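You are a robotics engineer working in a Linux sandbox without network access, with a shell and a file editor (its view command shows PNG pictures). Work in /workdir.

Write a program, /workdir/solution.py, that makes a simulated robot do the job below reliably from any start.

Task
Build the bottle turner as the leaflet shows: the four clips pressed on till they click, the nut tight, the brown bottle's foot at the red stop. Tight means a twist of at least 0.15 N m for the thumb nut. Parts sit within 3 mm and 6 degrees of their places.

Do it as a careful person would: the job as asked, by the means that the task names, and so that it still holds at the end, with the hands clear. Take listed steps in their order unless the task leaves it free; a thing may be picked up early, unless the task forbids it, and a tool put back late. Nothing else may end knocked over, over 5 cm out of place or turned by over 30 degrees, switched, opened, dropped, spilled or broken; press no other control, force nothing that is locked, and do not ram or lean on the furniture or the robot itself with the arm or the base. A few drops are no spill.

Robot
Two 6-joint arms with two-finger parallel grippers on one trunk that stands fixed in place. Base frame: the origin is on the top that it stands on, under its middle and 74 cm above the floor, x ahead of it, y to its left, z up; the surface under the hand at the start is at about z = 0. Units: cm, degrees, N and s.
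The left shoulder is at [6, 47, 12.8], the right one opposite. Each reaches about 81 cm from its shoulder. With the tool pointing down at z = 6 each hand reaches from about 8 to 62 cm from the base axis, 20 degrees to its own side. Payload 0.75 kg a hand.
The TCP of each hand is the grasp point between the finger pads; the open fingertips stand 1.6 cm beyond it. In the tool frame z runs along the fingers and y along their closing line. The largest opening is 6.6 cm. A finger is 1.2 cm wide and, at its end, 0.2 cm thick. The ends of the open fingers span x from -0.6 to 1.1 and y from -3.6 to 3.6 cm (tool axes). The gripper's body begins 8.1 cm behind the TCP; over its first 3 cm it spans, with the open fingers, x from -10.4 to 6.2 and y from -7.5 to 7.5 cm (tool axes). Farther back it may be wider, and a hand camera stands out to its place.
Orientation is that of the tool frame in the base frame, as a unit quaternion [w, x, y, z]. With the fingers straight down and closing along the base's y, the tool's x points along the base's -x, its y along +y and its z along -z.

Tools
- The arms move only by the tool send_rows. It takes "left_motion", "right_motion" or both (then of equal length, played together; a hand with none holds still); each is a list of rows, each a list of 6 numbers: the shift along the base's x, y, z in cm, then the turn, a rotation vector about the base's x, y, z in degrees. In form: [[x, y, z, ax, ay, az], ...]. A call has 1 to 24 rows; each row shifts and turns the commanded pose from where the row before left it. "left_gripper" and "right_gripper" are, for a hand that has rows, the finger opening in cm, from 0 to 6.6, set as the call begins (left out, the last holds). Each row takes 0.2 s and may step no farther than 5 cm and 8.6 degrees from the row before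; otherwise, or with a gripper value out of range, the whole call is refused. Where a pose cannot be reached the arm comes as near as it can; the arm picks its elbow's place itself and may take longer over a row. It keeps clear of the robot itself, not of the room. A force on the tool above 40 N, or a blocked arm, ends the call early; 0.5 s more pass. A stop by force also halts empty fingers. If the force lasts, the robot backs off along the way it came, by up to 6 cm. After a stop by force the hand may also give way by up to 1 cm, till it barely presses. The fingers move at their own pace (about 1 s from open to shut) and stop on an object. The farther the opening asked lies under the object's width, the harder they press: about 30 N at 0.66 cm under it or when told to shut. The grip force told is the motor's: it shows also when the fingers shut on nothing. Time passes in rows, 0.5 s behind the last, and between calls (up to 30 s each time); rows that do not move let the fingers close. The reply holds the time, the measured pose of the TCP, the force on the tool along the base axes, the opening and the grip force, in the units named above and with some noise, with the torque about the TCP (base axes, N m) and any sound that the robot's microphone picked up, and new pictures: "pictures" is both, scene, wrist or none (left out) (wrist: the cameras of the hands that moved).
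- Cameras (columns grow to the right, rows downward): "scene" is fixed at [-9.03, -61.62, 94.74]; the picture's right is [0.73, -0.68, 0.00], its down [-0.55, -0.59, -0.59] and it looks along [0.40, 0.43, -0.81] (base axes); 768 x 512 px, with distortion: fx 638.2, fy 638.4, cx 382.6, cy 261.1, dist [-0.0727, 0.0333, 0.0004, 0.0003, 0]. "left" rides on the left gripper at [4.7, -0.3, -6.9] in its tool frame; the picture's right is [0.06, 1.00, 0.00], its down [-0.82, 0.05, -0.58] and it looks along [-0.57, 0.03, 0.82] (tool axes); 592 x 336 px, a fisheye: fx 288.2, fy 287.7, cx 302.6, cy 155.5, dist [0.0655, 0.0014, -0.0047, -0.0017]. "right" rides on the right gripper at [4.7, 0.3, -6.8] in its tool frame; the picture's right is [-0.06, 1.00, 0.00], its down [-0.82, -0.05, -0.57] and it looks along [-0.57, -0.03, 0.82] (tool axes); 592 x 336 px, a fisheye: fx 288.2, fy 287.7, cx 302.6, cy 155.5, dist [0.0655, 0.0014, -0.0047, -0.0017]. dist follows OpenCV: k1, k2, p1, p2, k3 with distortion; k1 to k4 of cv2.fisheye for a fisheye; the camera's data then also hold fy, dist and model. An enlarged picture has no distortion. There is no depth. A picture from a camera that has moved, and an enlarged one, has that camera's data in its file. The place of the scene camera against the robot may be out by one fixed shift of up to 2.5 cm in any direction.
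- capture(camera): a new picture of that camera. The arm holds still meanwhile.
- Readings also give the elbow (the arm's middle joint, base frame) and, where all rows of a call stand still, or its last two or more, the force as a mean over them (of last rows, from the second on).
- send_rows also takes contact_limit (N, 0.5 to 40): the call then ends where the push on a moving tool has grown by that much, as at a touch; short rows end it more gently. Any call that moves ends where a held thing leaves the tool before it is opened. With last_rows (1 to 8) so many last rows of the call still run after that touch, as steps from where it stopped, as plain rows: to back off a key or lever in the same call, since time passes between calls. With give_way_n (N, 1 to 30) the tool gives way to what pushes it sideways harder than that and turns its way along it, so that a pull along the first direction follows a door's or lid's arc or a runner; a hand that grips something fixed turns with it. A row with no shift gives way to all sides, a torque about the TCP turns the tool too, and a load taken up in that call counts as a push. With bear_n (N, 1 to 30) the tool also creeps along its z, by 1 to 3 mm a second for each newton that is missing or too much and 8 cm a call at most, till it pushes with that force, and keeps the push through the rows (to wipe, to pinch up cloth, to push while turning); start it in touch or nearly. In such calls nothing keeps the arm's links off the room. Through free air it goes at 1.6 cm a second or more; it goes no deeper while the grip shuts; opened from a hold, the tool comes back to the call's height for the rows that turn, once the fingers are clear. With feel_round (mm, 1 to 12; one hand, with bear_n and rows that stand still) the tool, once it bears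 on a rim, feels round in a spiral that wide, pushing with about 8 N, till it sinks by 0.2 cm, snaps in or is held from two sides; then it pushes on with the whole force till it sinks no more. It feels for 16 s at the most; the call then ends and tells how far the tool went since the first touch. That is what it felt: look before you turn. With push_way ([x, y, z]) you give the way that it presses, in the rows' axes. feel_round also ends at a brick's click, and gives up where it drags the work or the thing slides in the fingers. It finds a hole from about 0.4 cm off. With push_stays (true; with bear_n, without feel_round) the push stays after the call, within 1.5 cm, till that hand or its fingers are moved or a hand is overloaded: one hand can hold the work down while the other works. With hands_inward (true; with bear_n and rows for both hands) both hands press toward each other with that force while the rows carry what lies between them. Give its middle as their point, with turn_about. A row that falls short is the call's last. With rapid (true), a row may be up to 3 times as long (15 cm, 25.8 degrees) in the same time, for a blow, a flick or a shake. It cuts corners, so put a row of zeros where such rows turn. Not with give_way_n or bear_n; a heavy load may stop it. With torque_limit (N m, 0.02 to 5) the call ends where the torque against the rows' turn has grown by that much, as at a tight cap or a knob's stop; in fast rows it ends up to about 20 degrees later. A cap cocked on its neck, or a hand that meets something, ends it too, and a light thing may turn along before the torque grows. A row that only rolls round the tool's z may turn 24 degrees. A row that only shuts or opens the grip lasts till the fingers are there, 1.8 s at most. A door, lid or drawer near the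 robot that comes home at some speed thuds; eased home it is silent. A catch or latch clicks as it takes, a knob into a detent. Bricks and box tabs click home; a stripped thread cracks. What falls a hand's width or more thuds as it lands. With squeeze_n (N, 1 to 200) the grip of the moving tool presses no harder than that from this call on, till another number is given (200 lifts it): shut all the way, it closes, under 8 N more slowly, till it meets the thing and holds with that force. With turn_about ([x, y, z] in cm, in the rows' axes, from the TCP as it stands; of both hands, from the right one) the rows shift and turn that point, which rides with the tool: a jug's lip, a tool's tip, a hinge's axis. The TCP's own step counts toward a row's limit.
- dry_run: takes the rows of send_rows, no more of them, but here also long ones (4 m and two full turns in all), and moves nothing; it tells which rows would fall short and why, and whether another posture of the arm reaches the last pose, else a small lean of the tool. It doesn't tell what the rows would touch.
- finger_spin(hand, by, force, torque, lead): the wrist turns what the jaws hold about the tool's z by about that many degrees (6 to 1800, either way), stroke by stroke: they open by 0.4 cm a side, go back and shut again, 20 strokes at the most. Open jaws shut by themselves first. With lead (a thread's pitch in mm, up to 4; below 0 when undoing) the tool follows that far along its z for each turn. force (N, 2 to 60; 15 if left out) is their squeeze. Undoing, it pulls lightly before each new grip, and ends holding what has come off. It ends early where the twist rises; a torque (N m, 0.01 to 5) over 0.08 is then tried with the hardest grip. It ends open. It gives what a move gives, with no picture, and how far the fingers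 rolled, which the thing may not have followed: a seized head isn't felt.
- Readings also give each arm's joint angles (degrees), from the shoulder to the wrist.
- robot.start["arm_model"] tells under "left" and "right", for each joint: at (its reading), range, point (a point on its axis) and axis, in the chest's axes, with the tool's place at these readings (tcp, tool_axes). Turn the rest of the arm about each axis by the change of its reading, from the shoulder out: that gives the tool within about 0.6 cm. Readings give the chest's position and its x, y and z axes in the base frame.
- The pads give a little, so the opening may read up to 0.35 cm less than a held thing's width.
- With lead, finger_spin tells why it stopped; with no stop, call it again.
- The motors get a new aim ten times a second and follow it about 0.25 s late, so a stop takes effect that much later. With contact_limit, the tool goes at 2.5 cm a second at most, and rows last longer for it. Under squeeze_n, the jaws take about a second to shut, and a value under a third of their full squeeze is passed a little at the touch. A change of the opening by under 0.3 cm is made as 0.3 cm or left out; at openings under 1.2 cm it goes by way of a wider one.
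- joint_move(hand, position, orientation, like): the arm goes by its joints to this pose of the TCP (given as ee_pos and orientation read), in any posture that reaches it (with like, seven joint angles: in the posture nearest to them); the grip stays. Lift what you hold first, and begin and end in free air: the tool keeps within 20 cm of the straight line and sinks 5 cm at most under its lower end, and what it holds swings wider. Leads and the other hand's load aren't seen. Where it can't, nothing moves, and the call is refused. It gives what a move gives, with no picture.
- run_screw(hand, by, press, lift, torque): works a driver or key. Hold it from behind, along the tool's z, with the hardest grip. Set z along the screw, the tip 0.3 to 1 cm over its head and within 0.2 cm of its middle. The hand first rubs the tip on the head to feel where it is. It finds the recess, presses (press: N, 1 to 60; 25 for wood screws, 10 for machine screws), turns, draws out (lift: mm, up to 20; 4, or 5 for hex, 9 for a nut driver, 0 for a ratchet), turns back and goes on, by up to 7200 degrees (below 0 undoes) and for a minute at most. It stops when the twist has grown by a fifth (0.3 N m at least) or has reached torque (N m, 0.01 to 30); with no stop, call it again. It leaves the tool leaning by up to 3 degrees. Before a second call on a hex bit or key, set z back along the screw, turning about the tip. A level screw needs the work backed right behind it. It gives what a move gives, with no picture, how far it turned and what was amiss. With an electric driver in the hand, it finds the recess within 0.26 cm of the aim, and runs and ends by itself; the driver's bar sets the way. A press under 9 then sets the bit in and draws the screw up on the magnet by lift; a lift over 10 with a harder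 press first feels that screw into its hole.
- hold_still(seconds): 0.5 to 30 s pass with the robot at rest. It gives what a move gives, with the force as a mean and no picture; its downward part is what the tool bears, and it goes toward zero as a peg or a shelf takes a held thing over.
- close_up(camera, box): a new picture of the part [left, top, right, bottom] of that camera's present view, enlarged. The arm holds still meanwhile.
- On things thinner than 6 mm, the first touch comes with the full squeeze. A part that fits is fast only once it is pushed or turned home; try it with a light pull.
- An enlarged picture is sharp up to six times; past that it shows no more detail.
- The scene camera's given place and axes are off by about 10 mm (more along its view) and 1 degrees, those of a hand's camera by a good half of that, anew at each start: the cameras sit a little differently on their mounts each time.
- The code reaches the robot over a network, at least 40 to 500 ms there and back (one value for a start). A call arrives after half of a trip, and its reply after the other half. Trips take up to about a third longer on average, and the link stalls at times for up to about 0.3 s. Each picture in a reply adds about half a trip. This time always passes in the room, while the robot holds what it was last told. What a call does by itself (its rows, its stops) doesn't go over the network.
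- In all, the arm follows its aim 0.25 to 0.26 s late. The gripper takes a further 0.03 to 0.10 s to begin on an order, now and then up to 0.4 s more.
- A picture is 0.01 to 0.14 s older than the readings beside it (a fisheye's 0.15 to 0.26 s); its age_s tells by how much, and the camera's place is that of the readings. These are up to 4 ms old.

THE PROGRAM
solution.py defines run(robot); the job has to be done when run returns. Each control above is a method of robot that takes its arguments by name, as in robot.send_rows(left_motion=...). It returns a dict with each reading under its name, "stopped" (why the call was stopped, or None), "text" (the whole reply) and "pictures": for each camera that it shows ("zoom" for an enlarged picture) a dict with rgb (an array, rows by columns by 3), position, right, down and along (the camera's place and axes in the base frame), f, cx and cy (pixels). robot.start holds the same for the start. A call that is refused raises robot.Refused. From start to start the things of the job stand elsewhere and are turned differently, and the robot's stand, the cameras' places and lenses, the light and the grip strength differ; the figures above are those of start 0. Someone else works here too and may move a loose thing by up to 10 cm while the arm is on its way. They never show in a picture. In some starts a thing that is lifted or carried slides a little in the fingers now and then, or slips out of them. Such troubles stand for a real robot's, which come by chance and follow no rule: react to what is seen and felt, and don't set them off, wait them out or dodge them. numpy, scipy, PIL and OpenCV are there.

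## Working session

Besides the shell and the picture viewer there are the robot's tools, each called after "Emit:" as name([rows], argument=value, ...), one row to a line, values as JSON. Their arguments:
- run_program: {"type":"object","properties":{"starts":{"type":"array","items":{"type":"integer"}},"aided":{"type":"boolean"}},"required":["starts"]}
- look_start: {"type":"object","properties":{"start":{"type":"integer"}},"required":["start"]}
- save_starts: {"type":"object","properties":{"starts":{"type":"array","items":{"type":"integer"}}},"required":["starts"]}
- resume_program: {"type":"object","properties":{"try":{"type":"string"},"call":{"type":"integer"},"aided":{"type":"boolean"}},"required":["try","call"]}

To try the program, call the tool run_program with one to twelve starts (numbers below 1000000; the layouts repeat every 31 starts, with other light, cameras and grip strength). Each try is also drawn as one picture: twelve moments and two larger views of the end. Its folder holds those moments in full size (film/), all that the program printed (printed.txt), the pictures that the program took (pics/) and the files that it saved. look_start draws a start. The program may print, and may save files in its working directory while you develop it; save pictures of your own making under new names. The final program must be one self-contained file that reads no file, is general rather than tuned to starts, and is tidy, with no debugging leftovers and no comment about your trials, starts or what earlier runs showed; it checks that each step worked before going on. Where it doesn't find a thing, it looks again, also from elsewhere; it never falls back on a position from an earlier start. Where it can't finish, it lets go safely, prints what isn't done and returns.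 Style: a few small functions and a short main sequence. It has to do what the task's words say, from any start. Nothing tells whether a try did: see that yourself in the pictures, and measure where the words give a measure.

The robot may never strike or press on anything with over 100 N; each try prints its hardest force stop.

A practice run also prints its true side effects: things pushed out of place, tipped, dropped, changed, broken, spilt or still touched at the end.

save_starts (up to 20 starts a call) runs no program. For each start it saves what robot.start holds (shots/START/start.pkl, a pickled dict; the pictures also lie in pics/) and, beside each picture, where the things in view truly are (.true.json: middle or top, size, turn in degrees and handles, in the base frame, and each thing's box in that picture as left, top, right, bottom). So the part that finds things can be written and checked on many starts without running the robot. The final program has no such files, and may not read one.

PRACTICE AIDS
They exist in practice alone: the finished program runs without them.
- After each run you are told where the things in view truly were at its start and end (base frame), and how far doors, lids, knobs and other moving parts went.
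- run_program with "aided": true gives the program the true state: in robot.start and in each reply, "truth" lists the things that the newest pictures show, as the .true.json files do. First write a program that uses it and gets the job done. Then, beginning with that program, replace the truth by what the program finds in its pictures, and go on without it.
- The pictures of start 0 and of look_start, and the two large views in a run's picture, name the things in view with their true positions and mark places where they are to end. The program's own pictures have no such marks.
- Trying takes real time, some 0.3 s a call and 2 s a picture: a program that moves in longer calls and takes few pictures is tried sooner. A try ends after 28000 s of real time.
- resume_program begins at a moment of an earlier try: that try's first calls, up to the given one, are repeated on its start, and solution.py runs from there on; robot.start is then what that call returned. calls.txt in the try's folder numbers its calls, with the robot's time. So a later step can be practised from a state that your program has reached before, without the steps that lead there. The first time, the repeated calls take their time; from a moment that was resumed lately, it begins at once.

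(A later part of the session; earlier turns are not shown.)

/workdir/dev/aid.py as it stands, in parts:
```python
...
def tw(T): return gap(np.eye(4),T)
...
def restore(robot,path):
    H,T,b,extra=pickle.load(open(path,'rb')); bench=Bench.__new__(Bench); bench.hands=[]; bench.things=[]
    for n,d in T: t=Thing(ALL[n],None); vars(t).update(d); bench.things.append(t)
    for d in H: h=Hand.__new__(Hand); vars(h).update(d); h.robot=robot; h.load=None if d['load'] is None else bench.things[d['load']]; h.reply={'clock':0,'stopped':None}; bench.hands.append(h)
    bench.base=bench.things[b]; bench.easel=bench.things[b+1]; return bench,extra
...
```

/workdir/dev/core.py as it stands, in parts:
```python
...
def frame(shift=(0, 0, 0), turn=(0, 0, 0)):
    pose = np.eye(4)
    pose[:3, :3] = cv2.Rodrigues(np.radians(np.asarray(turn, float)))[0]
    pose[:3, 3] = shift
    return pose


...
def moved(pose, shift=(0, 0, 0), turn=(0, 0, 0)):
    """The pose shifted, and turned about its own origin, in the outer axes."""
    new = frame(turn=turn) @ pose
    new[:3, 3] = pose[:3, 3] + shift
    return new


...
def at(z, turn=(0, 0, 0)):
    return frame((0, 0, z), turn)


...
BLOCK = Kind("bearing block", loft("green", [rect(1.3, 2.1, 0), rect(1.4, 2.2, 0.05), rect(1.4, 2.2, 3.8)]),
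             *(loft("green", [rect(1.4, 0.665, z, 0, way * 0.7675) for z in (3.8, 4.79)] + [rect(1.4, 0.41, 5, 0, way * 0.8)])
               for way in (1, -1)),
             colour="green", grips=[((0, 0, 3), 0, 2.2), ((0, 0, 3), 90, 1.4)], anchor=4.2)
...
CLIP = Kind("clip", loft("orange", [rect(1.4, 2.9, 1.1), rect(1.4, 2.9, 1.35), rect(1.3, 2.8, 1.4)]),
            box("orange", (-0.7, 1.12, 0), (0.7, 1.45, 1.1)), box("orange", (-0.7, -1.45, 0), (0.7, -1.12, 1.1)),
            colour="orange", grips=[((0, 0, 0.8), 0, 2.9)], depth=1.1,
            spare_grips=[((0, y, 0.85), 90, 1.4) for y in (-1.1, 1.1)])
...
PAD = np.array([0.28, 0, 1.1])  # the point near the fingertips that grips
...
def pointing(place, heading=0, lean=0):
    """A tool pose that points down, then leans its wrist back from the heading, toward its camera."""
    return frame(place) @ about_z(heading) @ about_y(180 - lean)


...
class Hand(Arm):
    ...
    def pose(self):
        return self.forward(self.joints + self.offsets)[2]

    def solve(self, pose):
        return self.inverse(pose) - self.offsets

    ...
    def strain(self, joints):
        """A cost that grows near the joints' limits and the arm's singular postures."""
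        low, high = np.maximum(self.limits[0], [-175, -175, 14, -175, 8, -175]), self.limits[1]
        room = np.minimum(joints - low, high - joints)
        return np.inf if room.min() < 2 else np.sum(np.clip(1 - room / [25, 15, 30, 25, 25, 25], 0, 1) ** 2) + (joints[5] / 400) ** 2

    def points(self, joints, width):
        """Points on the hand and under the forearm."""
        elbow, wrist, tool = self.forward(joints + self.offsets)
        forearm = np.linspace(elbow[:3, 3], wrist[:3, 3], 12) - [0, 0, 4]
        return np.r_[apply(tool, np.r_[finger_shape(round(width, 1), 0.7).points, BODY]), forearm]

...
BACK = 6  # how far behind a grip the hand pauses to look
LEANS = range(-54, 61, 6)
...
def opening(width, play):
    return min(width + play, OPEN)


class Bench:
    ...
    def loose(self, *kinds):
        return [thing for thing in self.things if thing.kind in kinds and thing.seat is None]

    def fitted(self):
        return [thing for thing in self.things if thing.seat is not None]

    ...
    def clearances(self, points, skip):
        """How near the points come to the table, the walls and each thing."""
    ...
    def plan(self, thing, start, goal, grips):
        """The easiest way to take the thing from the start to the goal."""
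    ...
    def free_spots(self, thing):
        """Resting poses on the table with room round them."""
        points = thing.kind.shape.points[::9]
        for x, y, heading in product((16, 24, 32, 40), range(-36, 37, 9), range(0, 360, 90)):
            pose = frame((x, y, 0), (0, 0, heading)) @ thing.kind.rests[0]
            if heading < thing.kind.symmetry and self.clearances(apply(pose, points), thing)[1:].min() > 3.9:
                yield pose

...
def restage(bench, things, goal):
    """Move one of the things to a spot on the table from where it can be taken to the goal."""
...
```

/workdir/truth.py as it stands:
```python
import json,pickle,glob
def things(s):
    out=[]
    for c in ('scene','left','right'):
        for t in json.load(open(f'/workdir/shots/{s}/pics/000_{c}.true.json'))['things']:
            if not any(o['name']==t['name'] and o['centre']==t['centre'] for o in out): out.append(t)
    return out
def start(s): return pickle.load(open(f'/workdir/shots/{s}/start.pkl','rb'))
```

```bash
cd /workdir && cat src/i_work.py; cat dev/drive.py dev/s.sh dev/ed.py build.py
```

```text
# ---------------------------------------------------------------- taking a part


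def take(bench, plan):
    """Look at the thing from nearer and nearer, grip it and lift it."""
    hand, thing = plan.hand, plan.thing
    print("== take", thing.kind.name, hand.side, "cost %.1f lean %d" % (plan.cost, np.degrees(np.arcsin(-plan.grasp[2, 0]))), plan.width, thing.pose[:3, 3], hand.reply.get("clock"), hand.robot.n)
    thing.pose = thing.pose @ plan.turn
    make_way(bench, hand)
    bench.swing(hand, thing.pose @ plan.grasp @ at(-BACK), width=opening(plan.width, 1.6))
    for backs, doubt in (((2.8,), 0.35), ((1.2, 0), 0.12)):
        picture = hand.look(thing.pose)
        found = sight(picture, thing, bench.covers(picture, thing), doubt, 15 * doubt)
        print("see %.2f %.2f %d" % (found.share, found.score, found.seen), gap(thing.pose, found.pose))
        if found.score < FAINT:
            thing.lose()
            raise Setback(f"the {thing.kind.name} isn't where it was")
        thing.pose = found.pose
        thing.failed_grasps.append(plan.grasp)
        for back in backs:
            hand.settle(thing.pose @ plan.grasp @ at(-back), 0.25 if back else 0.12, PAD)
        thing.failed_grasps.pop()
    hold = inv(hand.pose) @ thing.pose
    hand.grip(0)
    print("grip", hand.width, gap(inv(plan.grasp), hold))
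    if abs(hand.width + 0.1 - plan.width) > 0.35:
        hand.grip(opening(plan.width, 1.6))
        thing.failed_grasps.append(plan.grasp)
        raise Setback(f"the fingers missed the {thing.kind.name}")
    hand.load, hand.hold, hand.held_width = thing, hold, hand.width
    hand.glide(moved(hand.pose, (0, 0, 4)))


def let_go(hand):
    """Take the load off the arm, open the fingers a little and draw them back."""
    hand.load = None
    hand.follow([hand.joints] * 3, free=False, width=opening(hand.held_width + 0.1, 0.8))
    hand.glide(hand.pose @ at(-BACK), free=False)


def turned_goal(bench, hand, goal):
    """The goal, turned as suits the way the load is held, and the effort there."""
    efforts = bench.put_efforts(hand, hand.load, goal, inv(hand.hold), hand.held_width)
    return goal @ hand.load.kind.turns[np.argmin(efforts)], min(efforts)


def set_down(bench, hand, spot):
    """Put the load down on the table."""
    thing, goal = hand.load, turned_goal(bench, hand, spot)[0]
    print("== set down", thing.kind.name, goal[:3, 3])
    bench.swing(hand, moved(goal, (0, 0, 4)) @ inv(hand.hold))
    hand.look(goal)
    hand.settle(moved(goal, (0, 0, 0.8)) @ inv(hand.hold), 0.3, PAD)
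    sink(hand, goal, 4)
    let_go(hand)
    thing.pose, thing.failed_grasps = goal, []


def put_aside(bench, hand):
    """Put the load back on its support, or on a free spot of the table."""
    spots = bench.free_spots(hand.load) if hand.load.home is None else [hand.load.home]
    set_down(bench, hand, min(spots, key=lambda spot: turned_goal(bench, hand, spot)[1]))


def restage(bench, things, goal):
    """Move one of the things to a spot on the table from where it can be taken to the goal."""
    options = []
    for thing in things:
        kind, spots = thing.kind, list(bench.free_spots(thing))
        for spot in sorted(spots, key=lambda each: np.linalg.norm(each[:3, 3] - (thing.pose + goal)[:3, 3] / 2))[:8]:
            first = bench.plan(thing, thing.pose, spot, kind.grips + kind.spare_grips)
            options.append((first.cost + bench.plan(thing, spot, goal, kind.grips).cost, first, spot))
    return min(options, key=lambda option: option[0], default=(np.inf, None, None))


def fetch(bench, kind, goal):
    """Take up a loose thing of this kind in a grip that suits the goal; gives the hand."""
    for _ in range(3):
        if any(thing.pose is None for thing in bench.loose(kind)):
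            search(bench, [kind])
        things = [thing for thing in bench.loose(kind) if thing.pose is not None]
        things = [thing for thing in things if thing.score > CLEAR] or things
        plan = min((bench.plan(thing, thing.pose, goal, kind.grips) for thing in things), key=lambda each: each.cost, default=Plan(np.inf))
        cost, first, spot = restage(bench, things, goal) if plan.cost > 3.5 and not kind.support else (np.inf, None, None)
        if plan.cost == cost == np.inf:
            for thing in things:
                thing.lose()
            break
        if plan.cost < cost + 1:
            take(bench, plan)
            return plan.hand
        take(bench, first)
        set_down(bench, first.hand, spot)
    raise Setback(f"no {kind.name} is found within reach")


# ---------------------------------------------------------------- fitting a part


# Shifts ahead, to the left and up, as the hand faces: to look past its load, and to try again for a hole.
LOOKOUTS = [(0, 0, 0), (0, 4.5, 0), (0, -4.5, 0), (-9, 6, 2), (-9, -6, 2), (-14, 0, 4), (5, 9, 4), (5, -9, 4)]
ASIDES = 0.12 * np.array([(0, 0, 0), (0, 0, 0), (1, 0, 0), (-1, 0, 0), (0, 1, 0), (0, -1, 0), (2, 0, 0), (-2, 0, 0)])

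def over(goal, kind, up):
    return goal @ frame((kind.slant * max(up, 0), 0, up))


def height(hand, goal):
    """How far the load is above its goal."""
    return (hand.pose @ hand.hold)[2, 3] - goal[2, 3]


def beside(pose, tool, shift):
    return moved(pose, apply(about_z(heading_of(tool @ about_y(180))), shift))


def sink(hand, goal, force):
    """Lower the load to the goal in small steps; where it is held up, bear on it with at most that force."""
    kind, push = hand.load.kind, 0
    while push <= force and height(hand, goal) > (-0.5 if force else 0.15):
        before = height(hand, goal)
        up = before - (0.7 if 1 < before < kind.depth - 0.6 else 0.35)
        hand.follow([hand.solve(over(goal, kind, up if force else max(up, 0)) @ inv(hand.hold))], free=False, push=push)
        print("  sink", push, gap(np.eye(4), inv(goal) @ hand.pose @ hand.hold), hand.reply[hand.side + "_ft_force"], hand.reply["stopped"] or "", hand.heard)
        push = 0 if height(hand, goal) < before - 0.15 else push + 4


def locate(bench, hand, host, seat, otherwise=None, picture=None):
    """Look where a seat on its host appears; gives otherwise if too much is hidden to tell."""
    picture = picture or hand.look(host.pose @ seat)
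    base = found = sight(picture, bench.base, bench.covers(picture, bench.base, hand.load), 0.3, 1.5)
    print("base %.2f %.2f %d %.2f" % (found.share, found.score, found.seen, found.doubt(inv(bench.base.pose) @ host.pose @ seat)), gap(bench.base.pose, found.pose))
    if base.seen > 100 and base.score < CLEAR:
        hand.glide(moved(hand.pose, (0, 0, 5)), free=False)
        find_base(bench)
        raise Setback("the base isn't where it was")
    place = base.pose
    if base.doubt(np.eye(4)) < 0.2:
        bench.shift_base(levelled(base.pose, BASE))
    if host is not bench.base:
        guess = base.pose @ host.seat
        link = carry(guess, base.pose)
        found = fit(picture, host.kind.shape, guess, link @ base.cov @ link.T + spread(guess, guess, *host.kind.play),
                    bench.covers(picture, host, hand.load))
        print("host %.2f %.2f %d %.2f" % (found.share, found.score, found.seen, found.doubt(seat)), gap(np.eye(4), inv(guess) @ found.pose))
        anchor = inv(base.pose) @ found.pose @ at(host.kind.anchor)
        place = base.pose @ frame(anchor[:3, 3], (0, 0, heading_of(anchor))) @ at(-host.kind.anchor)
    return place @ seat if found.doubt(seat) < 0.12 and found.score > FAINT else otherwise


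def approach(bench, hand, host, seat):
    """Bring the load over its seat, by way of a place from where the seat can be seen; gives the seat's pose."""
    kind = hand.load.kind
    for shift in LOOKOUTS:
        pose = over(host.pose @ seat, kind, kind.depth + 4) @ inv(hand.hold)
        pose = beside(pose, pose, shift)
        if bench.risk(hand, hand.solve(pose)) < 20:
            bench.swing(hand, pose)
            goal = locate(bench, hand, host, seat)
            if goal is not None:
                if any(shift):
                    bench.swing(hand, over(goal, kind, kind.depth + 3) @ inv(hand.hold))
                return goal
    raise Setback(f"the place of the {kind.name} can't be seen")


def seated(kind, miss, tilt=5):
    """Whether a thing that is off its seat by this pose sits well."""
    miss = gap(np.eye(4), miss)
    return abs(miss[:3]).max() < 0.3 and np.linalg.norm(miss[3:5 if kind.symmetry < 90 else 6]) < tilt


def insert(bench, hand, host, seat):
    """Bring the load down into its seat by eye; where it meets the rim, lift it and try a little to one side."""
    kind = hand.load.kind
    goal, effort = turned_goal(bench, hand, host.pose @ seat)
    print("== insert", kind.name, "effort %.1f" % effort, hand.robot.n)
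    if effort == np.inf:
        put_aside(bench, hand)
        raise Setback(f"the {kind.name} needs another grip")
    seat = inv(host.pose) @ goal @ about_z(STROKE * (kind is NUT))
    goal = approach(bench, hand, host, seat)
    for aside in ASIDES:
        for up in (1.9, 1.1, 0.45):
            if up < 1.9:
                goal = locate(bench, hand, host, seat, goal)
            hand.glide(over(beside(goal, hand.pose, aside), kind, kind.depth + up) @ inv(hand.hold))
            print("  hover", gap(np.eye(4), inv(goal) @ hand.pose @ hand.hold))
        sink(hand, beside(goal, hand.pose, aside), min(kind.push, 8))
        if 0.2 < height(hand, goal) < kind.depth - 0.4:
            sink(hand, goal, kind.push)
        goal = locate(bench, hand, host, seat, goal)
        print("in", gap(np.eye(4), inv(goal) @ hand.load.pose))
        if seated(kind, inv(goal) @ hand.load.pose):
            return goal
        hand.glide(moved(hand.pose, (0, 0, kind.depth + 2.8 - height(hand, goal))), free=False)
    put_aside(bench, hand)
    raise Setback(f"the {kind.name} didn't go in")


def inspect(bench, hand, thing, host, seat):
    """Check by eye, from two places if need be, that the thing sits in its seat; if not, it counts as loose again."""
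    for again in (False, True):
        if again:
            bench.swing(hand, overlook(hand, thing.pose[:3, 3], thing.pose[2, 3] + thing.kind.shape.high[2] + 8))
        picture = hand.look(thing.pose)
        goal = locate(bench, hand, host, seat, host.pose @ seat, picture)
        found = fit(picture, thing.kind.shape, goal, spread(goal, goal, (0.2, 0.15, 0.2), (4, 1, 2)), bench.covers(picture, thing))
        print("final %.2f %.2f %d" % (found.share, found.score, found.seen), gap(np.eye(4), inv(goal) @ found.pose))
        if found.score > FAINT and seated(thing.kind, inv(goal) @ found.pose, 9):
            return
    thing.lose()
    if found.score > FAINT:
        thing.pose = found.pose
    raise Setback(f"the {thing.kind.name} didn't stay in its place")


def mount(bench, kind, host, seat, fasten=None):
    """Fit a thing of this kind into the seat on its host."""
    hand = next((hand for hand in bench.hands if hand.load), None) or fetch(bench, kind, host.pose @ seat)
    thing, hand.heard = hand.load, ""
    goal = insert(bench, hand, host, seat)
    if fasten:
        fasten(hand, goal)
    thing.seat = inv(bench.base.pose) @ host.pose @ seat
    thing.pose = bench.base.pose @ thing.seat
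    let_go(hand)
    thing.snapped = "snap" in hand.heard
    inspect(bench, hand, thing, host, seat)
    return thing


def bear_down(hand):
    """Press straight down, harder and harder, till something snaps."""
    start = aim = hand.pose
    for force in (6, 14, 22, 28, 34, 40):
        hand.follow([hand.solve(aim)] * 2, free=False, push=force)
        drift = apply(hand.pose, PAD) - apply(start, PAD)
        print("  press", force, drift, gap(start, hand.pose)[3:], hand.reply[hand.side + "_ft_force"], hand.reply["stopped"] or "", hand.heard)
        if "snap" in hand.heard or hand.reply["stopped"] or np.linalg.norm(drift) > 0.6:
            break
        aim = moved(aim, -drift * [0.6, 0.6, 0])
    hand.follow([hand.solve(start)] * 2, free=False)


def press(bench, clip, block):
    """Set the fingertips on the clip and press it till it snaps."""
    if clip.snapped:
        return
    plan = bench.plan(clip, clip.pose, clip.pose, [((0, 0, 1.9), 0, 1.2)])
    hand, grasp, seat = plan.hand, plan.turn @ plan.grasp, inv(block.seat) @ clip.seat
    tip = np.array([0.28 - 0.5 * np.sign(round(grasp[2, 0], 3)), 0, 1.55])
    grasp = moved(grasp, [0, 0, 1.4] - apply(grasp, tip))
    print("== press", hand.side, "cost %.1f lean %d" % (plan.cost, np.degrees(np.arcsin(-plan.grasp[2, 0]))), hand.robot.n)
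    make_way(bench, hand)
    bench.swing(hand, clip.pose @ at(4) @ grasp, width=2.8)
    goal = locate(bench, hand, block, seat, clip.pose)
    hand.glide(goal @ at(2) @ grasp, width=1.6)
    goal = locate(bench, hand, block, seat, goal)
    for up in (1, 0.4):
        hand.glide(goal @ at(up) @ grasp)
    hand.heard = ""
    hand.glide(goal @ at(-0.1) @ grasp, free=False)
    print("  touch", gap(np.eye(4), inv(goal) @ hand.pose @ inv(grasp)))
    bear_down(hand)
    hand.glide(moved(hand.pose, (0, 0, 5)), free=False)
    clip.snapped = "snap" in hand.heard
    if not clip.snapped:
        raise Setback("a clip didn't click")


def stroke(hand, axis, hold, end, **options):
    """Turn the hand about the z of this frame till what it holds has that heading."""
    start = heading_of(inv(axis) @ hand.pose @ hold)
    headings = np.r_[np.linspace(start, end, int(abs(end - start) / 7.5) + 2)[1:], end]
    hand.follow([hand.solve(axis @ about_z(heading) @ inv(hold)) for heading in headings], free=False, **options)
    twist = np.dot(hand.reply[hand.side + "_moment"], hand.pose[:3, 2])
    turned_by = start - heading_of(inv(axis) @ hand.pose @ hold)
    print("  stroke", gap(np.eye(4), inv(axis) @ hand.pose @ hold), "%.2f" % twist, hand.width, (hand.reply["stopped"] or "")[:70], hand.heard)
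    return turned_by


def engage(hand, goal):
    """Give the nut its first turn, pressing lightly."""
    stroke(hand, goal @ at(-0.3, (0, 0, -STROKE)), hand.hold, -STROKE, torque_limit=0.22)


def tighten(bench, nut, arm):
    """Turn the nut stroke by stroke till the twist stops the hand twice running."""
    plan = bench.plan(nut, nut.pose, nut.pose, NUT.grips)
    hand, hold = plan.hand, inv(plan.grasp)
    seat = NUT.turns[np.argmin(bench.put_efforts(hand, nut, nut.pose, plan.grasp, plan.width))]
    print("== tighten cost %.1f lean %d" % (plan.cost, np.degrees(np.arcsin(-plan.grasp[2, 0]))), hand.robot.n)
    bench.swing(hand, nut.pose @ seat @ about_z(STROKE) @ plan.grasp @ at(-3), width=3.6)
    stopped = False
    for _ in range(40):
        stud = locate(bench, hand, arm, np.eye(4), arm.pose)
        axis = stud @ about_z(-heading_of(inv(bench.base.pose) @ stud)) @ at(nut.seat[2, 3] - arm.seat[2, 3]) @ seat
        hand.settle(axis @ about_z(STROKE) @ plan.grasp, 0.12, PAD)
        hand.grip(0)
        turned_by = stroke(hand, axis, hold, -STROKE, torque_limit=0.22)
        tight, stopped = stopped and turned_by < 20, "torque" in (hand.reply["stopped"] or "")
        nut.seat[2, 3] = max(nut.seat[2, 3] - turned_by / 3600, arm.seat[2, 3] + 0.6)
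        hand.grip(3.6)
        hand.pin_command()
        if tight and stopped:
            return hand.glide(hand.pose @ at(-BACK), free=False)
        stroke(hand, axis, hold, STROKE)
    raise Setback("the thumb nut doesn't get tight")
from aid import *
import traceback,time
NOM={'stop peg':[(-11,-2,5.4)],'bearing block':[(x,y,3.7) for x,y in BLOCK_HOLES],'roller':[(-5,.6,5.4),(-5,-4.6,5.4)],'bearing clip':[(x,y,6.05) for x,y in BLOCK_HOLES],
 'hopper post':[(7.8,5.5,7.9)],'catch pan':[(10,-2,2.7)],'small brown bottle':[(-.05,-2,8.65)],'hopper arm':[(7.8,1.65,13.4)],'sand hopper':[(7.8,-2,14.6)]}
def judge(T):
    b=[t for t in T if t['name']=='turner base'][0]; B=frame([*b['centre'][:2],0],[0,0,b['yaw']]); out=[]
    for t in T:
        if t['name'] in NOM:
            c=apply(inv(B),t['centre']); d=min((c-n for n in NOM[t['name']]),key=np.linalg.norm); yaw=(t['yaw']-b['yaw']+45)%90-45
            out.append('%s %s%s t%s%s'%(t['name'].split()[-1][:4],','.join('%.0f'%(x*10) for x in d),'' if t['name'] in('stop peg','sand hopper') else ' y%.0f'%yaw,t.get('tilt'),' !!' if np.linalg.norm(d)>.3 else ''))
    print('JUDGE(mm)',len(out),'; '.join(out))
def go(robot,state=None,stop=99):
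    robot=setup(robot); done=[]; count=[0]; orig=core.persist; t0=time.time()
    if state:
        bench,done=restore(robot,'/workdir/runs/'+state); robot.n=int(state.split('_')[-1][:-4])
        for h in bench.hands: h.note(robot.start if 'right_ee_pos' in robot.start else robot.hold_still(seconds=.5))
        core.Bench=lambda robot: bench
    def persist(bench,step,*args):
        k=count[0]; count[0]+=1
        if k<len(done): return None if done[k] is None else bench.things[done[k]]
        if k>=stop: raise core.GiveUp('dev stop')
        save(bench,robot,'%d %s'%(k,step.__name__),list(done))
        r=orig(bench,step,*args); done.append(bench.things.index(r) if isinstance(r,Thing) else None); return r
    core.persist=persist; fits=open('fits.pkl','wb'); fit0=core.fit; names={id(k.shape):n for n,k in ALL.items()}
    def fit(picture,shape,*a):
        r=fit0(picture,shape,*a)
        if id(shape) in names: pickle.dump((robot.n,names[id(shape)],picture.pose,r.pose,r.score,picture.cast),fits); fits.flush()
        return r
    core.fit=fit
    try: core.run(robot)
    except Exception: traceback.print_exc(file=sys.stdout)
    T=robot.capture(camera='scene').get('truth')
    if T: judge(T)
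    print('real %.0f s'%(time.time()-t0))
#!/bin/bash
# s.sh RUN [pattern] : short form of a run's log
grep -E "${2:-^==|^in |^final|Setback|LOST|JUDGE|Not done|Trace|Error|real}" /workdir/runs/$1/out.txt | grep -v SAVED | sed -E 's/ +/ /g; s/\[ /[/g; s/\b0\././g' | cut -c1-${3:-400}
def rd(f): return open('/workdir/src/'+f).read()
def wr(f,s): open('/workdir/src/'+f,'w').write(s)
def sub(f,a,b):
    s=rd(f); assert s.count(a)==1,(f,a,s.count(a)); wr(f,s.replace(a,b))
def fn(f,name,new):
    """replace a top-level function or a method by new text"""
    import re
    s=rd(f); m=re.search(r'^( *)(def|class) %s\b'%name,s,re.M); assert m,name; ind=m.group(1)
    e=re.search(r'\n+(?=^ {0,%d}\S)'%len(ind),s[m.end():],re.M); end=m.end()+e.start() if e else len(s.rstrip('\n'))
    wr(f,s[:m.start()]+new.strip('\n')+s[end:] if new else s[:m.start()]+s[end:].lstrip('\n'))
import glob,sys
src=''.join(open(f).read() for f in sorted(glob.glob('/workdir/src/[a-z]_*.py')))
open('/workdir/dev/core.py','w').write(src)
```

```bash
cd /workdir && cat dev/aid.py dev/rec.py dev/p3.py dev/show.py; for s in 4 5 9 25 22; do echo "--- $s"; grep -E "^scan|Setback|SAVED|Not done" runs/032_start$s/out.txt | cut -c1-140 | awk 'NR<=14 || /clip|bottle/' | head -24; done
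```

```text
import sys; sys.path[:0]=['/workdir/dev','/workdir']
from rec import Rec
import core
from core import *
np.set_printoptions(precision=2,suppress=True,linewidth=220)
KINDS={'stop peg':PEG,'bearing block':BLOCK,'roller':ROLLER,'bearing clip':CLIP,'hopper post':POST,'catch pan':PAN,'small brown bottle':BOTTLE,'hopper arm':ARM,'sand hopper':HOPPER}
def tw(T): return gap(np.eye(4),T)
def setup(robot):
    sys.stdout=open('out.txt','w',buffering=1)
    return Rec(robot)
def from_truth(bench,T):
    b=[t for t in T if t['name']=='turner base'][0]; B=frame([*b['centre'][:2],0],[0,0,b['yaw']]); C=bench.base.pose@inv(B); print('world shift',tw(C))
    for t in T:
        if t['name'] in KINDS: k=KINDS[t['name']]; bench.add(k,C@frame([*t['centre'][:2],0],[0,0,t['yaw']])@k.rests[0])
def of(bench,kind): return [t for t in bench.things if t.kind is kind]
def compare(bench,T):
    b=[t for t in T if t['name']=='turner base'][0]; B=frame([*b['centre'][:2],0],[0,0,b['yaw']]); C=bench.base.pose@inv(B); print('world shift',tw(C))
    for t in T:
        if t['name'] in KINDS:
            k=KINDS[t['name']]; G=C@frame([*t['centre'][:2],0],[0,0,t['yaw']])@k.rests[0]
            ds=[gap(G,th.pose) for th in of(bench,k) if th.pose is not None]; print('  ',t['name'],min(ds,key=lambda d:np.linalg.norm(d[:2]))[[0,1,5]] if ds else None)

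import pickle,os,glob
ALL={k.name:k for k in vars(core).values() if isinstance(k,Kind)}; ALL.update({k.name+'/s':k.support for k in list(ALL.values()) if k.support})
NAME={id(k):n for n,k in ALL.items()}
def save(bench,robot,tag,extra=None):
    H=[{k:v for k,v in vars(h).items() if k not in('robot','reply','load')} for h in bench.hands]
    for d,h in zip(H,bench.hands): d['load']=bench.things.index(h.load) if h.load else None
    T=[(NAME[id(t.kind)],{k:v for k,v in vars(t).items() if k!='kind'}) for t in bench.things]
    pickle.dump((H,T,bench.things.index(bench.base),extra),open('state_%d.pkl'%robot.n,'wb')); print('== SAVED',robot.n,tag,bench.hands[0].reply['clock'],bench.hands[1].reply['clock'])
def restore(robot,path):
    H,T,b,extra=pickle.load(open(path,'rb')); bench=Bench.__new__(Bench); bench.hands=[]; bench.things=[]
    for n,d in T: t=Thing(ALL[n],None); vars(t).update(d); bench.things.append(t)
    for d in H: h=Hand.__new__(Hand); vars(h).update(d); h.robot=robot; h.load=None if d['load'] is None else bench.things[d['load']]; h.reply={'clock':0,'stopped':None}; bench.hands.append(h)
    bench.base=bench.things[b]; bench.easel=bench.things[b+1]; return bench,extra
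def truth_rel(h,name):
    T=h.robot.capture(camera='scene')['truth']; b=[t for t in T if t['name']=='turner base']
    for t in T:
        if t['name']==name and b:
            B=frame([*b[0]['centre'][:2],0],[0,0,b[0]['yaw']]); c=apply(inv(B),t['centre'])
            if abs(c[0])<17 and abs(c[1])<9: print('   TRUE',name,c,t['yaw']-b[0]['yaw'],t['tilt'],t['foot_top_z'])
import pickle, time, numpy as np
class Rec:
    """Records every call and reply into log.pkl."""
    def __init__(s, robot):
        s.r=robot; s.start=robot.start; s.Refused=robot.Refused; s.n=0; s.f=open('log.pkl','wb'); s.dump('start',{},robot.start,0)
    def dump(s,name,kw,rep,dt):
        import cv2
        rep=dict(rep); pics={}
        for c,p in (rep.get('pictures') or {}).items():
            q=dict(p); q['rgb']=cv2.imencode('.png',np.ascontiguousarray(p['rgb']),[cv2.IMWRITE_PNG_COMPRESSION,1])[1]; pics[c]=q
        rep['pictures']=pics
        pickle.dump((s.n,name,kw,rep,dt),s.f); s.f.flush()
    def __getattr__(s,name):
        def call(**kw):
            t=time.time(); rep=getattr(s.r,name)(**kw); s.n+=1; s.dump(name,kw,rep,time.time()-t); return rep
        return call
def load(d, decode=True):
    import cv2
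    out=[]
    with open(d+'/log.pkl','rb') as f:
        while True:
            try: e=pickle.load(f)
            except Exception: break
            if decode:
                for p in e[3]['pictures'].values(): p['rgb']=cv2.imdecode(p['rgb'],1)
            out.append(e)
    return out
from aid import *
import truth,time
def world(s):
    class R: start=truth.start(s)
    b=Bench(R); T=truth.things(s); t=[t for t in T if t['name']=='turner base'][0]
    b.base.pose=frame([*t['centre'][:2],0],[0,0,t['yaw']]); b.easel.pose=frame((51.5,t['centre'][1],0))
    for t in T:
        if t['name'] in KINDS:
            k=KINDS[t['name']]; th=[x for x in b.loose(k) if x.pose is None][0]
            th.pose=frame([*t['centre'][:2],0],[0,0,t['yaw']])@k.rests[0]@(frame((0,3.85,0)) if k is ARM else np.eye(4)); th.home=th.pose if k.support else None
    return b
STEPS=[(BLOCK,(x,y,1.2)) for x,y in BLOCK_HOLES]+[(PEG,(-11,-2,1.2)),(ROLLER,(-5,.6,5.4)),(ROLLER,(-5,-4.6,5.4))]+[(CLIP,(x,y,5.35)) for x,y in BLOCK_HOLES[::-1]]+[(PAN,(10,-2,1.2)),(POST,(7.8,5.5,1.2)),(BOTTLE,(0,-2,8.85)),(ARM,(7.8,5.5,13.2)),(NUT,(7.8,5.5,13.8)),(HOPPER,(7.8,-2,11.2))]
if __name__=='__main__':
  for s in (eval(sys.argv[2]) if len(sys.argv)>2 else range(31))[int(sys.argv[1])::2]:
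    b=world(s); out=[]; t0=time.time()
    for k,seat in STEPS:
        for th in b.loose(k):
            if th.pose is None and all(x.pose is None for x in b.loose(k)): th.pose=frame((28,30,0)) if k is CLIP else frame((28,-30,0))
        G=b.base.pose@frame(seat); ths=[th for th in b.loose(k) if th.pose is not None]
        P=min((b.plan(th,th.pose,G,k.grips) for th in ths),key=lambda p:p.cost)
        if P.cost>3 and not k.support:
            t1=time.time(); c,first,spot=restage(b,ths,G); out.append('[%.1f>%.1f %ds]'%(P.cost,c,time.time()-t1))
            if c<P.cost: first.thing.pose=spot; P=b.plan(first.thing,spot,G,k.grips)
        th=P.thing or b.loose(k)[0]; th.seat=frame(seat); th.pose=b.base.pose@th.seat
        out.append(k.name.split()[-1][:3]+(' INF' if P.cost==np.inf else ' %s%.1f/%d'%(P.hand.side[0],P.cost,round(np.degrees(np.arcsin(-(about_z(0)@P.grasp)[2,0]))))))
    print(s,' '.join(out),'%ds'%(time.time()-t0),flush=True)
"""show.py run first last : montage of the close-ups between two calls, and a list of the calls"""
from tools import *
log=load('../runs/'+sys.argv[1]); a,b=int(sys.argv[2]),int(sys.argv[3]); ims=[];lab=[]
for n,name,kw,rep,dt in log[a:b+1]:
    if name=='close_up': ims.append(np.ascontiguousarray(rep['pictures']['zoom']['rgb'][:,:,::-1])); lab.append(str(n))
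    elif len(sys.argv)>4:
        side=sys.argv[4]; print(n,name,len(kw.get(side+'_motion',[])),{k:v for k,v in kw.items() if 'motion' not in k and k not in('position','orientation')},rep.get(side+'_ee_pos'),rep.get(side+'_ft_force'),rep.get(side+'_gripper_width'),rep.get('stopped') or '',[l for l in rep['text'].split('\n') if 'heard' in l or 'reach' in l or 'short' in l] or '')
if ims: montage(ims,'../tmp/m.png',min(len(ims),4),min(1,2.6/min(len(ims),4)),lab)
--- 4
== SAVED 0 0 survey_base 0.0 0.0
== SAVED 22 1 search 36.7 65.3
scan 0 left [0, 0, 0, 44, 0, 43, 0, 63, 0, 80, 80, 79, 0, 73, 79, 77, 0]
scan 1 right [0, 70, 74, 55, 91, 69, 84, 63, 48, 80, 80, 79, 0, 73, 79, 77, 48]
scan 2 left [0, 70, 74, 55, 91, 69, 84, 85, 86, 82, 80, 79, 78, 73, 79, 77, 48]
scan 3 right [76, 87, 74, 55, 91, 69, 84, 85, 86, 82, 80, 79, 78, 73, 79, 77, 48]
scan 4 left [76, 87, 74, 55, 91, 69, 84, 85, 86, 82, 80, 79, 78, 73, 85, 77, 85]
scan 5 right [76, 87, 74, 58, 91, 69, 84, 85, 86, 82, 80, 79, 78, 73, 85, 77, 85]
== SAVED 35 2 mount 138.0 141.8
== SAVED 64 3 mount 197.7 153.6
== SAVED 93 4 mount 246.9 153.6
== SAVED 120 5 mount 287.9 153.6
== SAVED 148 6 mount 334.3 153.6
== SAVED 192 7 mount 341.8 408.3
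Setback: no clip is found within reach.
Setback: no clip is found within reach.
Setback: no clip is found within reach.
Setback: no clip is found within reach.
Setback: no clip is found within reach.
Setback: no clip is found within reach.
Setback: no clip is found within reach.
Setback: no clip is found within reach.
Not done: no clip is found within reach. Still to fit: bottle, hopper, hopper post, hopper arm, thumb nut, catch pan, clip
--- 5
== SAVED 0 0 survey_base 0.0 0.0
== SAVED 23 1 search 46.0 72.0
scan 0 left [0, 0, 0, 0, 0, 0, 0, 91, 89, 80, 78, 56, 0, 69, 71, 0, 0]
scan 1 right [0, 53, 74, 0, 85, 76, 84, 91, 89, 80, 78, 56, 0, 69, 71, 51, 49]
scan 2 left [0, 53, 74, 0, 85, 76, 84, 91, 89, 80, 78, 56, 0, 69, 72, 51, 49]
scan 3 right [78, 74, 74, 58, 85, 76, 84, 91, 89, 80, 78, 56, 0, 69, 72, 51, 49]
scan 4 left [78, 74, 74, 58, 85, 76, 84, 91, 89, 80, 83, 56, 70, 70, 72, 70, 85]
scan 5 right [78, 74, 74, 58, 85, 76, 84, 91, 89, 80, 83, 56, 70, 70, 72, 70, 85]
scan 6 left [78, 74, 74, 58, 85, 76, 84, 91, 89, 80, 83, 68, 70, 75, 72, 70, 85]
scan 7 right [78, 74, 74, 58, 85, 76, 84, 91, 89, 80, 83, 68, 70, 75, 72, 70, 85]
scan 8 left [78, 74, 74, 58, 85, 76, 84, 91, 89, 80, 83, 82, 79, 75, 84, 77, 85]
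scan 9 right [78, 74, 76, 58, 85, 76, 84, 91, 89, 80, 83, 82, 79, 75, 84, 77, 85]
scan 10 left [78, 74, 76, 58, 85, 76, 84, 91, 89, 80, 83, 82, 79, 75, 84, 77, 85]
scan 11 right [78, 74, 76, 63, 85, 76, 84, 91, 89, 80, 83, 82, 79, 75, 84, 77, 85]
Not done: the hand was held up on its way. Still to fit: bottle, hopper, hopper post, hopper arm, thumb nut, catch pan, clip
--- 9
== SAVED 0 0 survey_base 0.0 0.0
== SAVED 23 1 search 36.7 74.1
scan 0 left [0, 0, 0, 43, 0, 0, 45, 47, 0, 81, 81, 80, 84, 80, 78, 83, 0]
scan 1 right [0, 77, 78, 67, 96, 72, 96, 47, 51, 81, 81, 80, 84, 80, 78, 83, 51]
scan 2 left [0, 77, 78, 67, 96, 72, 96, 87, 82, 81, 81, 80, 84, 80, 78, 83, 51]
scan 3 right [79, 77, 78, 67, 96, 72, 96, 87, 82, 81, 81, 80, 84, 80, 78, 83, 51]
scan 4 left [79, 77, 78, 67, 96, 72, 96, 87, 82, 81, 81, 80, 84, 80, 78, 83, 80]
== SAVED 33 2 mount 132.8 119.9
== SAVED 72 3 mount 200.3 119.9
== SAVED 100 4 mount 244.0 119.9
== SAVED 127 5 mount 284.5 119.9
== SAVED 156 6 mount 331.7 119.9
== SAVED 185 7 mount 338.9 383.2
== SAVED 218 8 mount 437.1 392.6
Setback: no clip is found within reach.
Setback: no clip is found within reach.
Setback: no clip is found within reach.
Setback: no clip is found within reach.
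Setback: no clip is found within reach.
Setback: no clip is found within reach.
Setback: no clip is found within reach.
Setback: no clip is found within reach.
Not done: no clip is found within reach. Still to fit: bottle, hopper, hopper post, hopper arm, thumb nut, catch pan, clip
--- 25
== SAVED 0 0 survey_base 0.0 0.0
== SAVED 23 1 search 37.1 74.5
scan 0 left [0, 0, 0, 0, 0, 42, 0, 52, 57, 83, 80, 79, 80, 84, 80, 77, 66]
scan 1 right [0, 74, 76, 65, 90, 70, 83, 52, 57, 83, 80, 79, 80, 84, 80, 77, 66]
scan 2 left [0, 74, 76, 65, 90, 70, 83, 87, 88, 83, 80, 79, 80, 84, 80, 77, 66]
scan 3 right [79, 94, 76, 65, 90, 70, 83, 87, 88, 83, 80, 79, 80, 84, 80, 77, 66]
== SAVED 31 2 mount 111.5 120.5
== SAVED 59 3 mount 174.6 120.5
== SAVED 89 4 mount 226.4 120.5
== SAVED 119 5 mount 275.4 120.5
== SAVED 147 6 mount 323.4 120.5
== SAVED 222 7 mount 330.1 430.3
== SAVED 254 8 mount 485.8 441.2
== SAVED 283 9 mount 530.0 441.2
Setback: no clip is found within reach.
Setback: no clip is found within reach.
Setback: no clip is found within reach.
Setback: no clip is found within reach.
Setback: no clip is found within reach.
Setback: no clip is found within reach.
Setback: no clip is found within reach.
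Setback: no clip is found within reach.
Not done: no clip is found within reach. Still to fit: bottle, hopper, hopper post, hopper arm, thumb nut, catch pan, clip
--- 22
== SAVED 0 0 survey_base 0.0 0.0
== SAVED 26 1 search 35.5 77.4
scan 0 left [0, 0, 0, 0, 0, 48, 45, 0, 0, 76, 78, 72, 79, 71, 75, 78, 87]
scan 1 right [77, 71, 73, 58, 93, 57, 45, 0, 0, 76, 78, 72, 79, 71, 75, 78, 87]
scan 2 left [77, 71, 73, 58, 93, 57, 45, 88, 0, 76, 78, 72, 79, 71, 75, 78, 87]
scan 3 right [77, 98, 73, 58, 93, 57, 45, 88, 0, 76, 78, 72, 79, 71, 75, 78, 87]
scan 4 left [77, 98, 73, 58, 93, 57, 45, 89, 0, 81, 80, 72, 83, 71, 75, 78, 87]
scan 5 right [77, 98, 73, 59, 93, 71, 93, 89, 47, 81, 80, 72, 83, 71, 75, 78, 87]
scan 6 left [77, 98, 73, 59, 93, 71, 93, 89, 67, 82, 80, 73, 83, 75, 80, 78, 87]
== SAVED 42 2 mount 174.5 171.2
== SAVED 71 3 mount 222.8 171.2
== SAVED 100 4 mount 263.6 171.2
== SAVED 128 5 mount 298.5 171.2
== SAVED 158 6 mount 340.6 171.2
Setback: the place of the bottle can't be seen.
Setback: the place of the bottle can't be seen.
Setback: the place of the bottle can't be seen.
Setback: the place of the bottle can't be seen.
Setback: the place of the bottle can't be seen.
Setback: the place of the bottle can't be seen.
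Setback: the place of the bottle can't be seen.
Setback: the place of the bottle can't be seen.
Not done: the place of the bottle can't be seen. Still to fit: bottle, hopper, hopper arm, thumb nut
```

```bash
cd /workdir/dev && cat > p4.py <<'E'
from aid import *
import re,time
for s in (4,9,25,5):
    L=[l for l in open('../runs/032_start%d/out.txt'%s) if 'SAVED' in l]
    n=L[-1].split()[2]; print(s,L[-1].strip())
    b,done=restore(None,'../runs/032_start%d/state_%s.pkl'%(s,n))
    for t in b.loose(CLIP): print('  clip',tw(t.pose),t.score, 'dist',np.linalg.norm(t.pose[:2,3]-b.hands[0].shoulder[:2]))
    th=b.loose(CLIP)[0]
    print('  near:',[(t.kind.name,t.pose[:2,3].round(1)) for t in b.things if t.pose is not None and np.linalg.norm(t.pose[:2,3]-th.pose[:2,3])<14 and t is not th])
    blk=[t for t in b.fitted() if t.kind is BLOCK][0]
    G=b.base.pose@frame((3.4,.6,5.4))
    P=b.plan(th,th.pose,G,CLIP.grips); print('  direct',P.cost)
    spots=list(b.free_spots(th)); print('  spots',len(spots))
    c,first,spot=restage(b,[th],G); print('  restage',c,first and first.cost)
    h=b.hands[0]; print('  offsets',h.offsets,h.shoulder)
    for point,heading,width in CLIP.grips+CLIP.spare_grips:
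        for turn in CLIP.turns:
            r=[]
            for lean in LEANS:
                grasp=pointing(point,heading,lean)@frame(-PAD); pose=th.pose@turn@grasp
                J=[h.solve(e) for e in (pose,pose@at(-BACK),moved(pose,(0,0,1)))]
                st=sum(h.strain(j) for j in J); g=min(b.clearances(h.points(j,opening(width,1.6)),th).min() for j in J)
                r.append('%s/%.1f'%('X' if st==np.inf else '%.0f'%st,g))
            print('   ',point,heading,' '.join(r))
E
python3 p4.py; grep -n -B12 -A6 "held up" ../runs/032_start5/out.txt | head -60 | cut -c1-200
```

```text
4 == SAVED 382 15 mount 698.4 722.1
  clip [ 17.43  45.05   0.     0.     0.   120.17] 0.73182072615324 dist 11.587647521679413
  near: [('pedestal', array([ 6., 47.]))]
  direct inf
  spots 22
  restage inf inf
  offsets [ 1.46 -0.23  0.2  -3.28  1.72 -0.09] [ 6.01 47.   12.8 ]
    (0, 0, 0.8) 0 1/-5.2 1/-3.6 1/-2.9 1/-2.7 1/-3.0 1/-2.6 1/-2.9 1/-2.9 1/-2.9 1/-2.5 1/-2.4 1/-2.4 1/-2.4 1/-2.4 1/-2.4 2/-2.2 2/-1.9 2/-1.6 3/-1.5 3/-1.2
    (0, 0, 0.8) 0 0/-5.2 0/-3.6 0/-2.0 0/-1.8 0/-2.1 0/-2.5 0/-2.5 0/-2.4 0/-2.4 1/-2.4 1/-2.9 1/-2.9 1/-2.8 1/-2.8 1/-2.8 2/-2.9 2/-2.5 2/-2.5 3/-2.5 X/-2.5
    (0, -1.1, 0.85) 90 1/-5.2 2/-3.6 2/-2.8 2/-2.9 2/-2.8 1/-2.6 1/-2.5 1/-2.5 1/-2.4 1/-2.4 1/-2.5 1/-2.4 1/-2.4 1/-2.4 2/-1.6 2/-0.6 2/-0.3 3/-0.2 3/-0.1 X/-0.5
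    (0, -1.1, 0.85) 90 0/-5.2 0/-3.6 0/-1.9 0/-1.8 0/-2.1 0/-2.5 0/-2.5 0/-2.5 0/-2.4 1/-2.4 1/-2.8 1/-2.8 1/-2.8 2/-2.9 2/-2.9 2/-2.9 2/-2.7 3/-2.7 3/-2.5 X/-2.5
    (0, 1.1, 0.85) 90 1/-5.2 1/-3.6 1/-2.8 1/-2.8 1/-3.0 1/-2.9 1/-2.8 1/-2.9 1/-2.9 1/-2.4 1/-2.5 1/-2.4 1/-2.4 1/-2.5 2/-2.4 2/-2.3 2/-1.9 3/-1.7 3/-1.5 X/-1.3
    (0, 1.1, 0.85) 90 0/-5.2 0/-3.6 0/-1.9 0/-0.2 0/-0.3 0/-0.7 0/-1.1 0/-1.6 0/-1.9 0/-2.3 1/-2.3 1/-2.6 1/-2.7 1/-2.9 2/-2.9 2/-2.9 2/-2.6 3/-2.7 4/-2.7 X/-2.5
9 == SAVED 349 15 mount 641.3 392.6
  clip [ 14.22  37.77   0.     0.     0.   106.65] 0.7751737714322499 dist 12.353563040793881
  near: [('pedestal', array([ 6., 47.]))]
  direct inf
  spots 12
  restage inf inf
  offsets [-1.    0.32  0.17  2.21  0.28 -0.38] [ 6.01 47.   12.78]
    (0, 0, 0.8) 0 2/-5.2 X/-3.6 X/-2.9 X/-3.0 2/-3.0 2/-3.0 2/-2.8 1/-2.9 1/-2.9 1/-2.9 1/-2.8 2/-3.0 2/-2.9 2/-2.6 3/-2.4 3/-0.9 X/-0.1 X/-0.1 X/-0.0 X/-0.5
    (0, 0, 0.8) 0 0/-5.2 0/-3.6 0/-2.0 0/-0.4 0/-0.2 0/-0.2 0/-0.6 0/-1.2 0/-1.9 0/-2.1 1/-2.4 1/-2.7 1/-2.6 2/-2.9 2/-3.0 X/-2.9 X/-2.9 X/-3.0 X/-3.0 X/-2.9
    (0, -1.1, 0.85) 90 0/-5.2 1/-3.6 1/-2.5 1/-2.5 1/-3.0 1/-2.6 1/-2.6 1/-2.9 1/-2.9 1/-2.4 1/-2.5 1/-2.4 1/-2.2 1/-1.9 1/-1.5 1/-1.2 1/-0.8 2/-0.6 2/-0.4 2/-0.5
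    (0, -1.1, 0.85) 90 0/-5.2 0/-3.6 0/-2.0 0/-2.2 0/-2.5 0/-2.5 0/-2.5 0/-2.5 0/-2.6 1/-2.5 1/-2.8 1/-2.9 1/-2.8 1/-2.8 1/-2.7 1/-2.8 1/-2.4 1/-2.5 2/-2.5 3/-2.5
    (0, 1.1, 0.85) 90 0/-5.2 0/-3.6 0/-2.5 1/-2.5 1/-3.0 1/-2.6 1/-2.9 1/-2.9 1/-2.9 1/-2.5 1/-2.7 1/-2.4 1/-2.4 1/-2.5 1/-2.4 1/-2.3 1/-2.3 2/-2.0 2/-1.7 2/-1.5
    (0, 1.1, 0.85) 90 0/-5.2 0/-3.6 0/-1.9 0/-0.9 0/-1.2 0/-1.6 0/-1.8 0/-2.1 0/-2.4 0/-2.3 1/-2.8 1/-2.6 1/-2.6 1/-2.8 1/-2.7 1/-2.8 1/-2.4 1/-2.5 2/-2.5 3/-2.5
25 == SAVED 404 15 mount 725.2 441.2
  clip [ 17.44  46.22   0.     0.     0.   122.2 ] 0.6638747268545939 dist 11.456001811514758
  near: [('pedestal', array([ 6., 47.]))]
  direct inf
  spots 22
  restage inf inf
  offsets [ 0.96 -0.4   0.34 -1.88  1.65 -1.9 ] [ 6.01 47.01 12.81]
    (0, 0, 0.8) 0 1/-5.2 1/-3.6 1/-2.9 1/-2.7 1/-3.0 1/-2.6 1/-3.0 1/-2.9 1/-2.9 1/-2.5 1/-2.4 1/-2.4 1/-2.4 1/-2.4 1/-2.4 1/-2.4 2/-2.3 2/-2.0 2/-1.7 2/-1.4
    (0, 0, 0.8) 0 0/-5.2 0/-3.6 0/-2.0 0/-2.1 0/-2.4 0/-2.5 0/-2.5 0/-2.4 0/-2.4 1/-2.5 1/-2.9 1/-3.0 1/-2.8 1/-2.8 1/-2.8 1/-2.9 2/-2.5 2/-2.5 3/-2.5 X/-2.5
    (0, -1.1, 0.85) 90 2/-5.2 2/-3.6 2/-2.8 2/-2.9 2/-3.0 2/-2.9 1/-2.8 1/-2.9 1/-2.8 1/-2.9 1/-2.6 1/-2.8 2/-2.9 2/-2.6 2/-2.0 3/-0.8 X/-0.2 X/-0.2 X/-0.1 X/-0.5
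    (0, -1.1, 0.85) 90 0/-5.2 0/-3.6 0/-1.9 0/-1.8 0/-2.1 0/-2.4 0/-2.5 0/-2.5 0/-2.4 1/-2.4 1/-2.8 1/-2.8 1/-3.0 2/-2.9 2/-2.9 2/-2.9 2/-2.7 2/-3.0 3/-2.8 X/-3.0
    (0, 1.1, 0.85) 90 1/-5.2 1/-3.6 2/-2.8 2/-2.9 2/-3.0 2/-2.9 1/-3.0 1/-3.0 1/-2.9 1/-2.9 1/-2.8 1/-2.8 1/-2.6 2/-2.6 2/-2.7 3/-2.2 3/-1.9 X/-1.7 X/-1.5 X/-1.3
    (0, 1.1, 0.85) 90 0/-5.2 0/-3.6 0/-1.9 0/-0.2 0/-0.3 0/-0.5 0/-1.1 0/-1.5 0/-1.9 0/-2.2 1/-2.3 1/-2.4 1/-2.7 2/-2.9 2/-3.0 2/-2.9 2/-2.8 3/-2.9 4/-2.9 X/-2.7
5 == SAVED 391 15 mount 740.7 759.0
  clip [15.49 38.49  0.    0.    0.   81.82] 0.7481822483701537 dist 12.755044316379152
  near: [('pedestal', array([ 6., 47.]))]
  direct inf
  spots 29
  restage 3.821629113980474 2.5975251645505697
  offsets [-1.41  0.42 -0.32  2.77 -0.17 -2.65] [ 5.99 47.   12.81]
    (0, 0, 0.8) 0 1/-5.2 1/-3.6 1/-2.9 1/-2.7 1/-3.0 1/-2.6 1/-2.4 1/-2.9 1/-2.9 1/-2.4 1/-2.4 1/-2.4 1/-2.3 1/-2.3 1/-1.9 1/-1.5 1/-1.2 2/-1.0 2/-0.9 2/-0.7
    (0, 0, 0.8) 0 0/-5.2 0/-3.6 0/-2.0 0/-1.2 0/-1.5 0/-1.8 0/-2.2 0/-2.4 0/-2.4 0/-2.4 1/-2.9 1/-2.6 1/-2.5 1/-2.8 1/-2.8 1/-2.9 1/-2.5 2/-2.5 3/-2.5 X/-2.5
    (0, -1.1, 0.85) 90 2/-5.2 2/-3.6 2/-2.8 2/-2.9 2/-2.8 2/-2.9 1/-2.7 1/-2.7 1/-2.7 1/-2.7 1/-2.6 1/-2.6 2/-2.4 2/-2.0 3/-0.9 3/0.2 X/0.2 X/0.2 X/0.2 X/-0.5
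    (0, -1.1, 0.85) 90 0/-5.2 0/-3.6 0/-1.9 0/-0.7 0/-0.9 0/-1.1 0/-1.7 0/-2.0 0/-2.4 0/-2.4 1/-2.5 1/-2.6 1/-2.7 2/-2.9 2/-2.9 2/-2.9 2/-2.8 2/-2.9 3/-2.9 X/-2.5
    (0, 1.1, 0.85) 90 2/-5.2 2/-3.6 2/-2.8 2/-2.9 2/-3.0 2/-2.8 1/-2.7 1/-2.6 1/-2.6 1/-2.6 1/-2.5 1/-2.6 1/-2.6 2/-2.6 2/-2.2 3/-1.2 X/-0.8 X/-0.6 X/-0.5 X/-0.5
    (0, 1.1, 0.85) 90 0/-5.2 0/-3.6 0/-1.9 0/-0.2 0/0.2 0/0.2 0/0.0 0/-0.5 0/-1.0 0/-1.5 1/-1.8 1/-2.1 1/-2.5 1/-2.9 2/-3.0 2/-2.9 2/-2.8 3/-2.9 4/-2.9 X/-2.8
372-== SAVED 377 14 press 730.5 483.0
373-== press right cost 0.9 lean 6 377
374-base 1.00 0.99 1116 0.01 [ 0.03  0.09 -0.13  0.01  0.36  0.23]
375-host 0.48 0.70 41 0.03 [-0.01 -0.    0.    0.06 -0.32 -0.04]
376-base 1.00 0.99 941 0.02 [ 0.02  0.   -0.1   0.03  0.33 -0.05]
377-host 0.66 0.77 50 0.02 [-0.01 -0.    0.    0.01 -0.38 -0.04]
378-  touch [-0.15  0.06  0.08  0.01  0.2  -0.1 ]
379-  press 6 [0. 0. 0.] [0. 0. 0.] [0.2, 2.7, 5.3]  
380-  press 14 [-0.01 -0.03 -0.04] [0. 0. 0.] [4.2, 4.9, 14.0]  
381-  press 22 [-0.06 -0.17 -0.17] [-0.49  0.02  0.09] [-3.6, -4.6, 20.6]  heard: snap
382-== SAVED 391 15 mount 740.7 759.0
383-== take clip left cost 2.6 lean -24 1.4 [15.49 38.49  0.  ] 740.7 391
384:Setback: the hand was held up on its way.
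385-== take clip left cost 2.6 lean -24 1.4 [15.49 38.49  0.  ] 772.3 393
386:Setback: the hand was held up on its way.
387-== take clip left cost 2.6 lean -24 1.4 [15.49 38.49  0.  ] 780.8 395
388:Setback: the hand was held up on its way.
389-== take clip left cost 2.6 lean -24 1.4 [15.49 38.49  0.  ] 788.3 397
390:Setback: the hand was held up on its way.
391-== take clip left cost 2.6 lean -24 1.4 [15.49 38.49  0.  ] 796.5 399
392:Setback: the hand was held up on its way.
393-== take clip left cost 2.6 lean -24 1.4 [15.49 38.49  0.  ] 803.0 401
394:Setback: the hand was held up on its way.
395-== take clip left cost 2.6 lean -24 1.4 [15.49 38.49  0.  ] 811.5 403
396:Setback: the hand was held up on its way.
397-== take clip left cost 2.6 lean -24 1.4 [15.49 38.49  0.  ] 818.3 405
398:Setback: the hand was held up on its way.
399:Not done: the hand was held up on its way. Still to fit: bottle, hopper, hopper post, hopper arm, thumb nut, catch pan, clip
400-JUDGE(mm) 15 bloc -0,-1,0 y1 t0; bloc 0,-0,0 y0 t0; bloc 0,-1,0 y0 t0; bloc -0,-0,0 y0 t0; roll -0,-1,0 y0 t11; roll -1,-1,0 y0 t11; bott 368,155,-50 y-16 t0 !!; peg -0,-1,0 t0; post 245,-58,-7 y1
401-real 737 s
```

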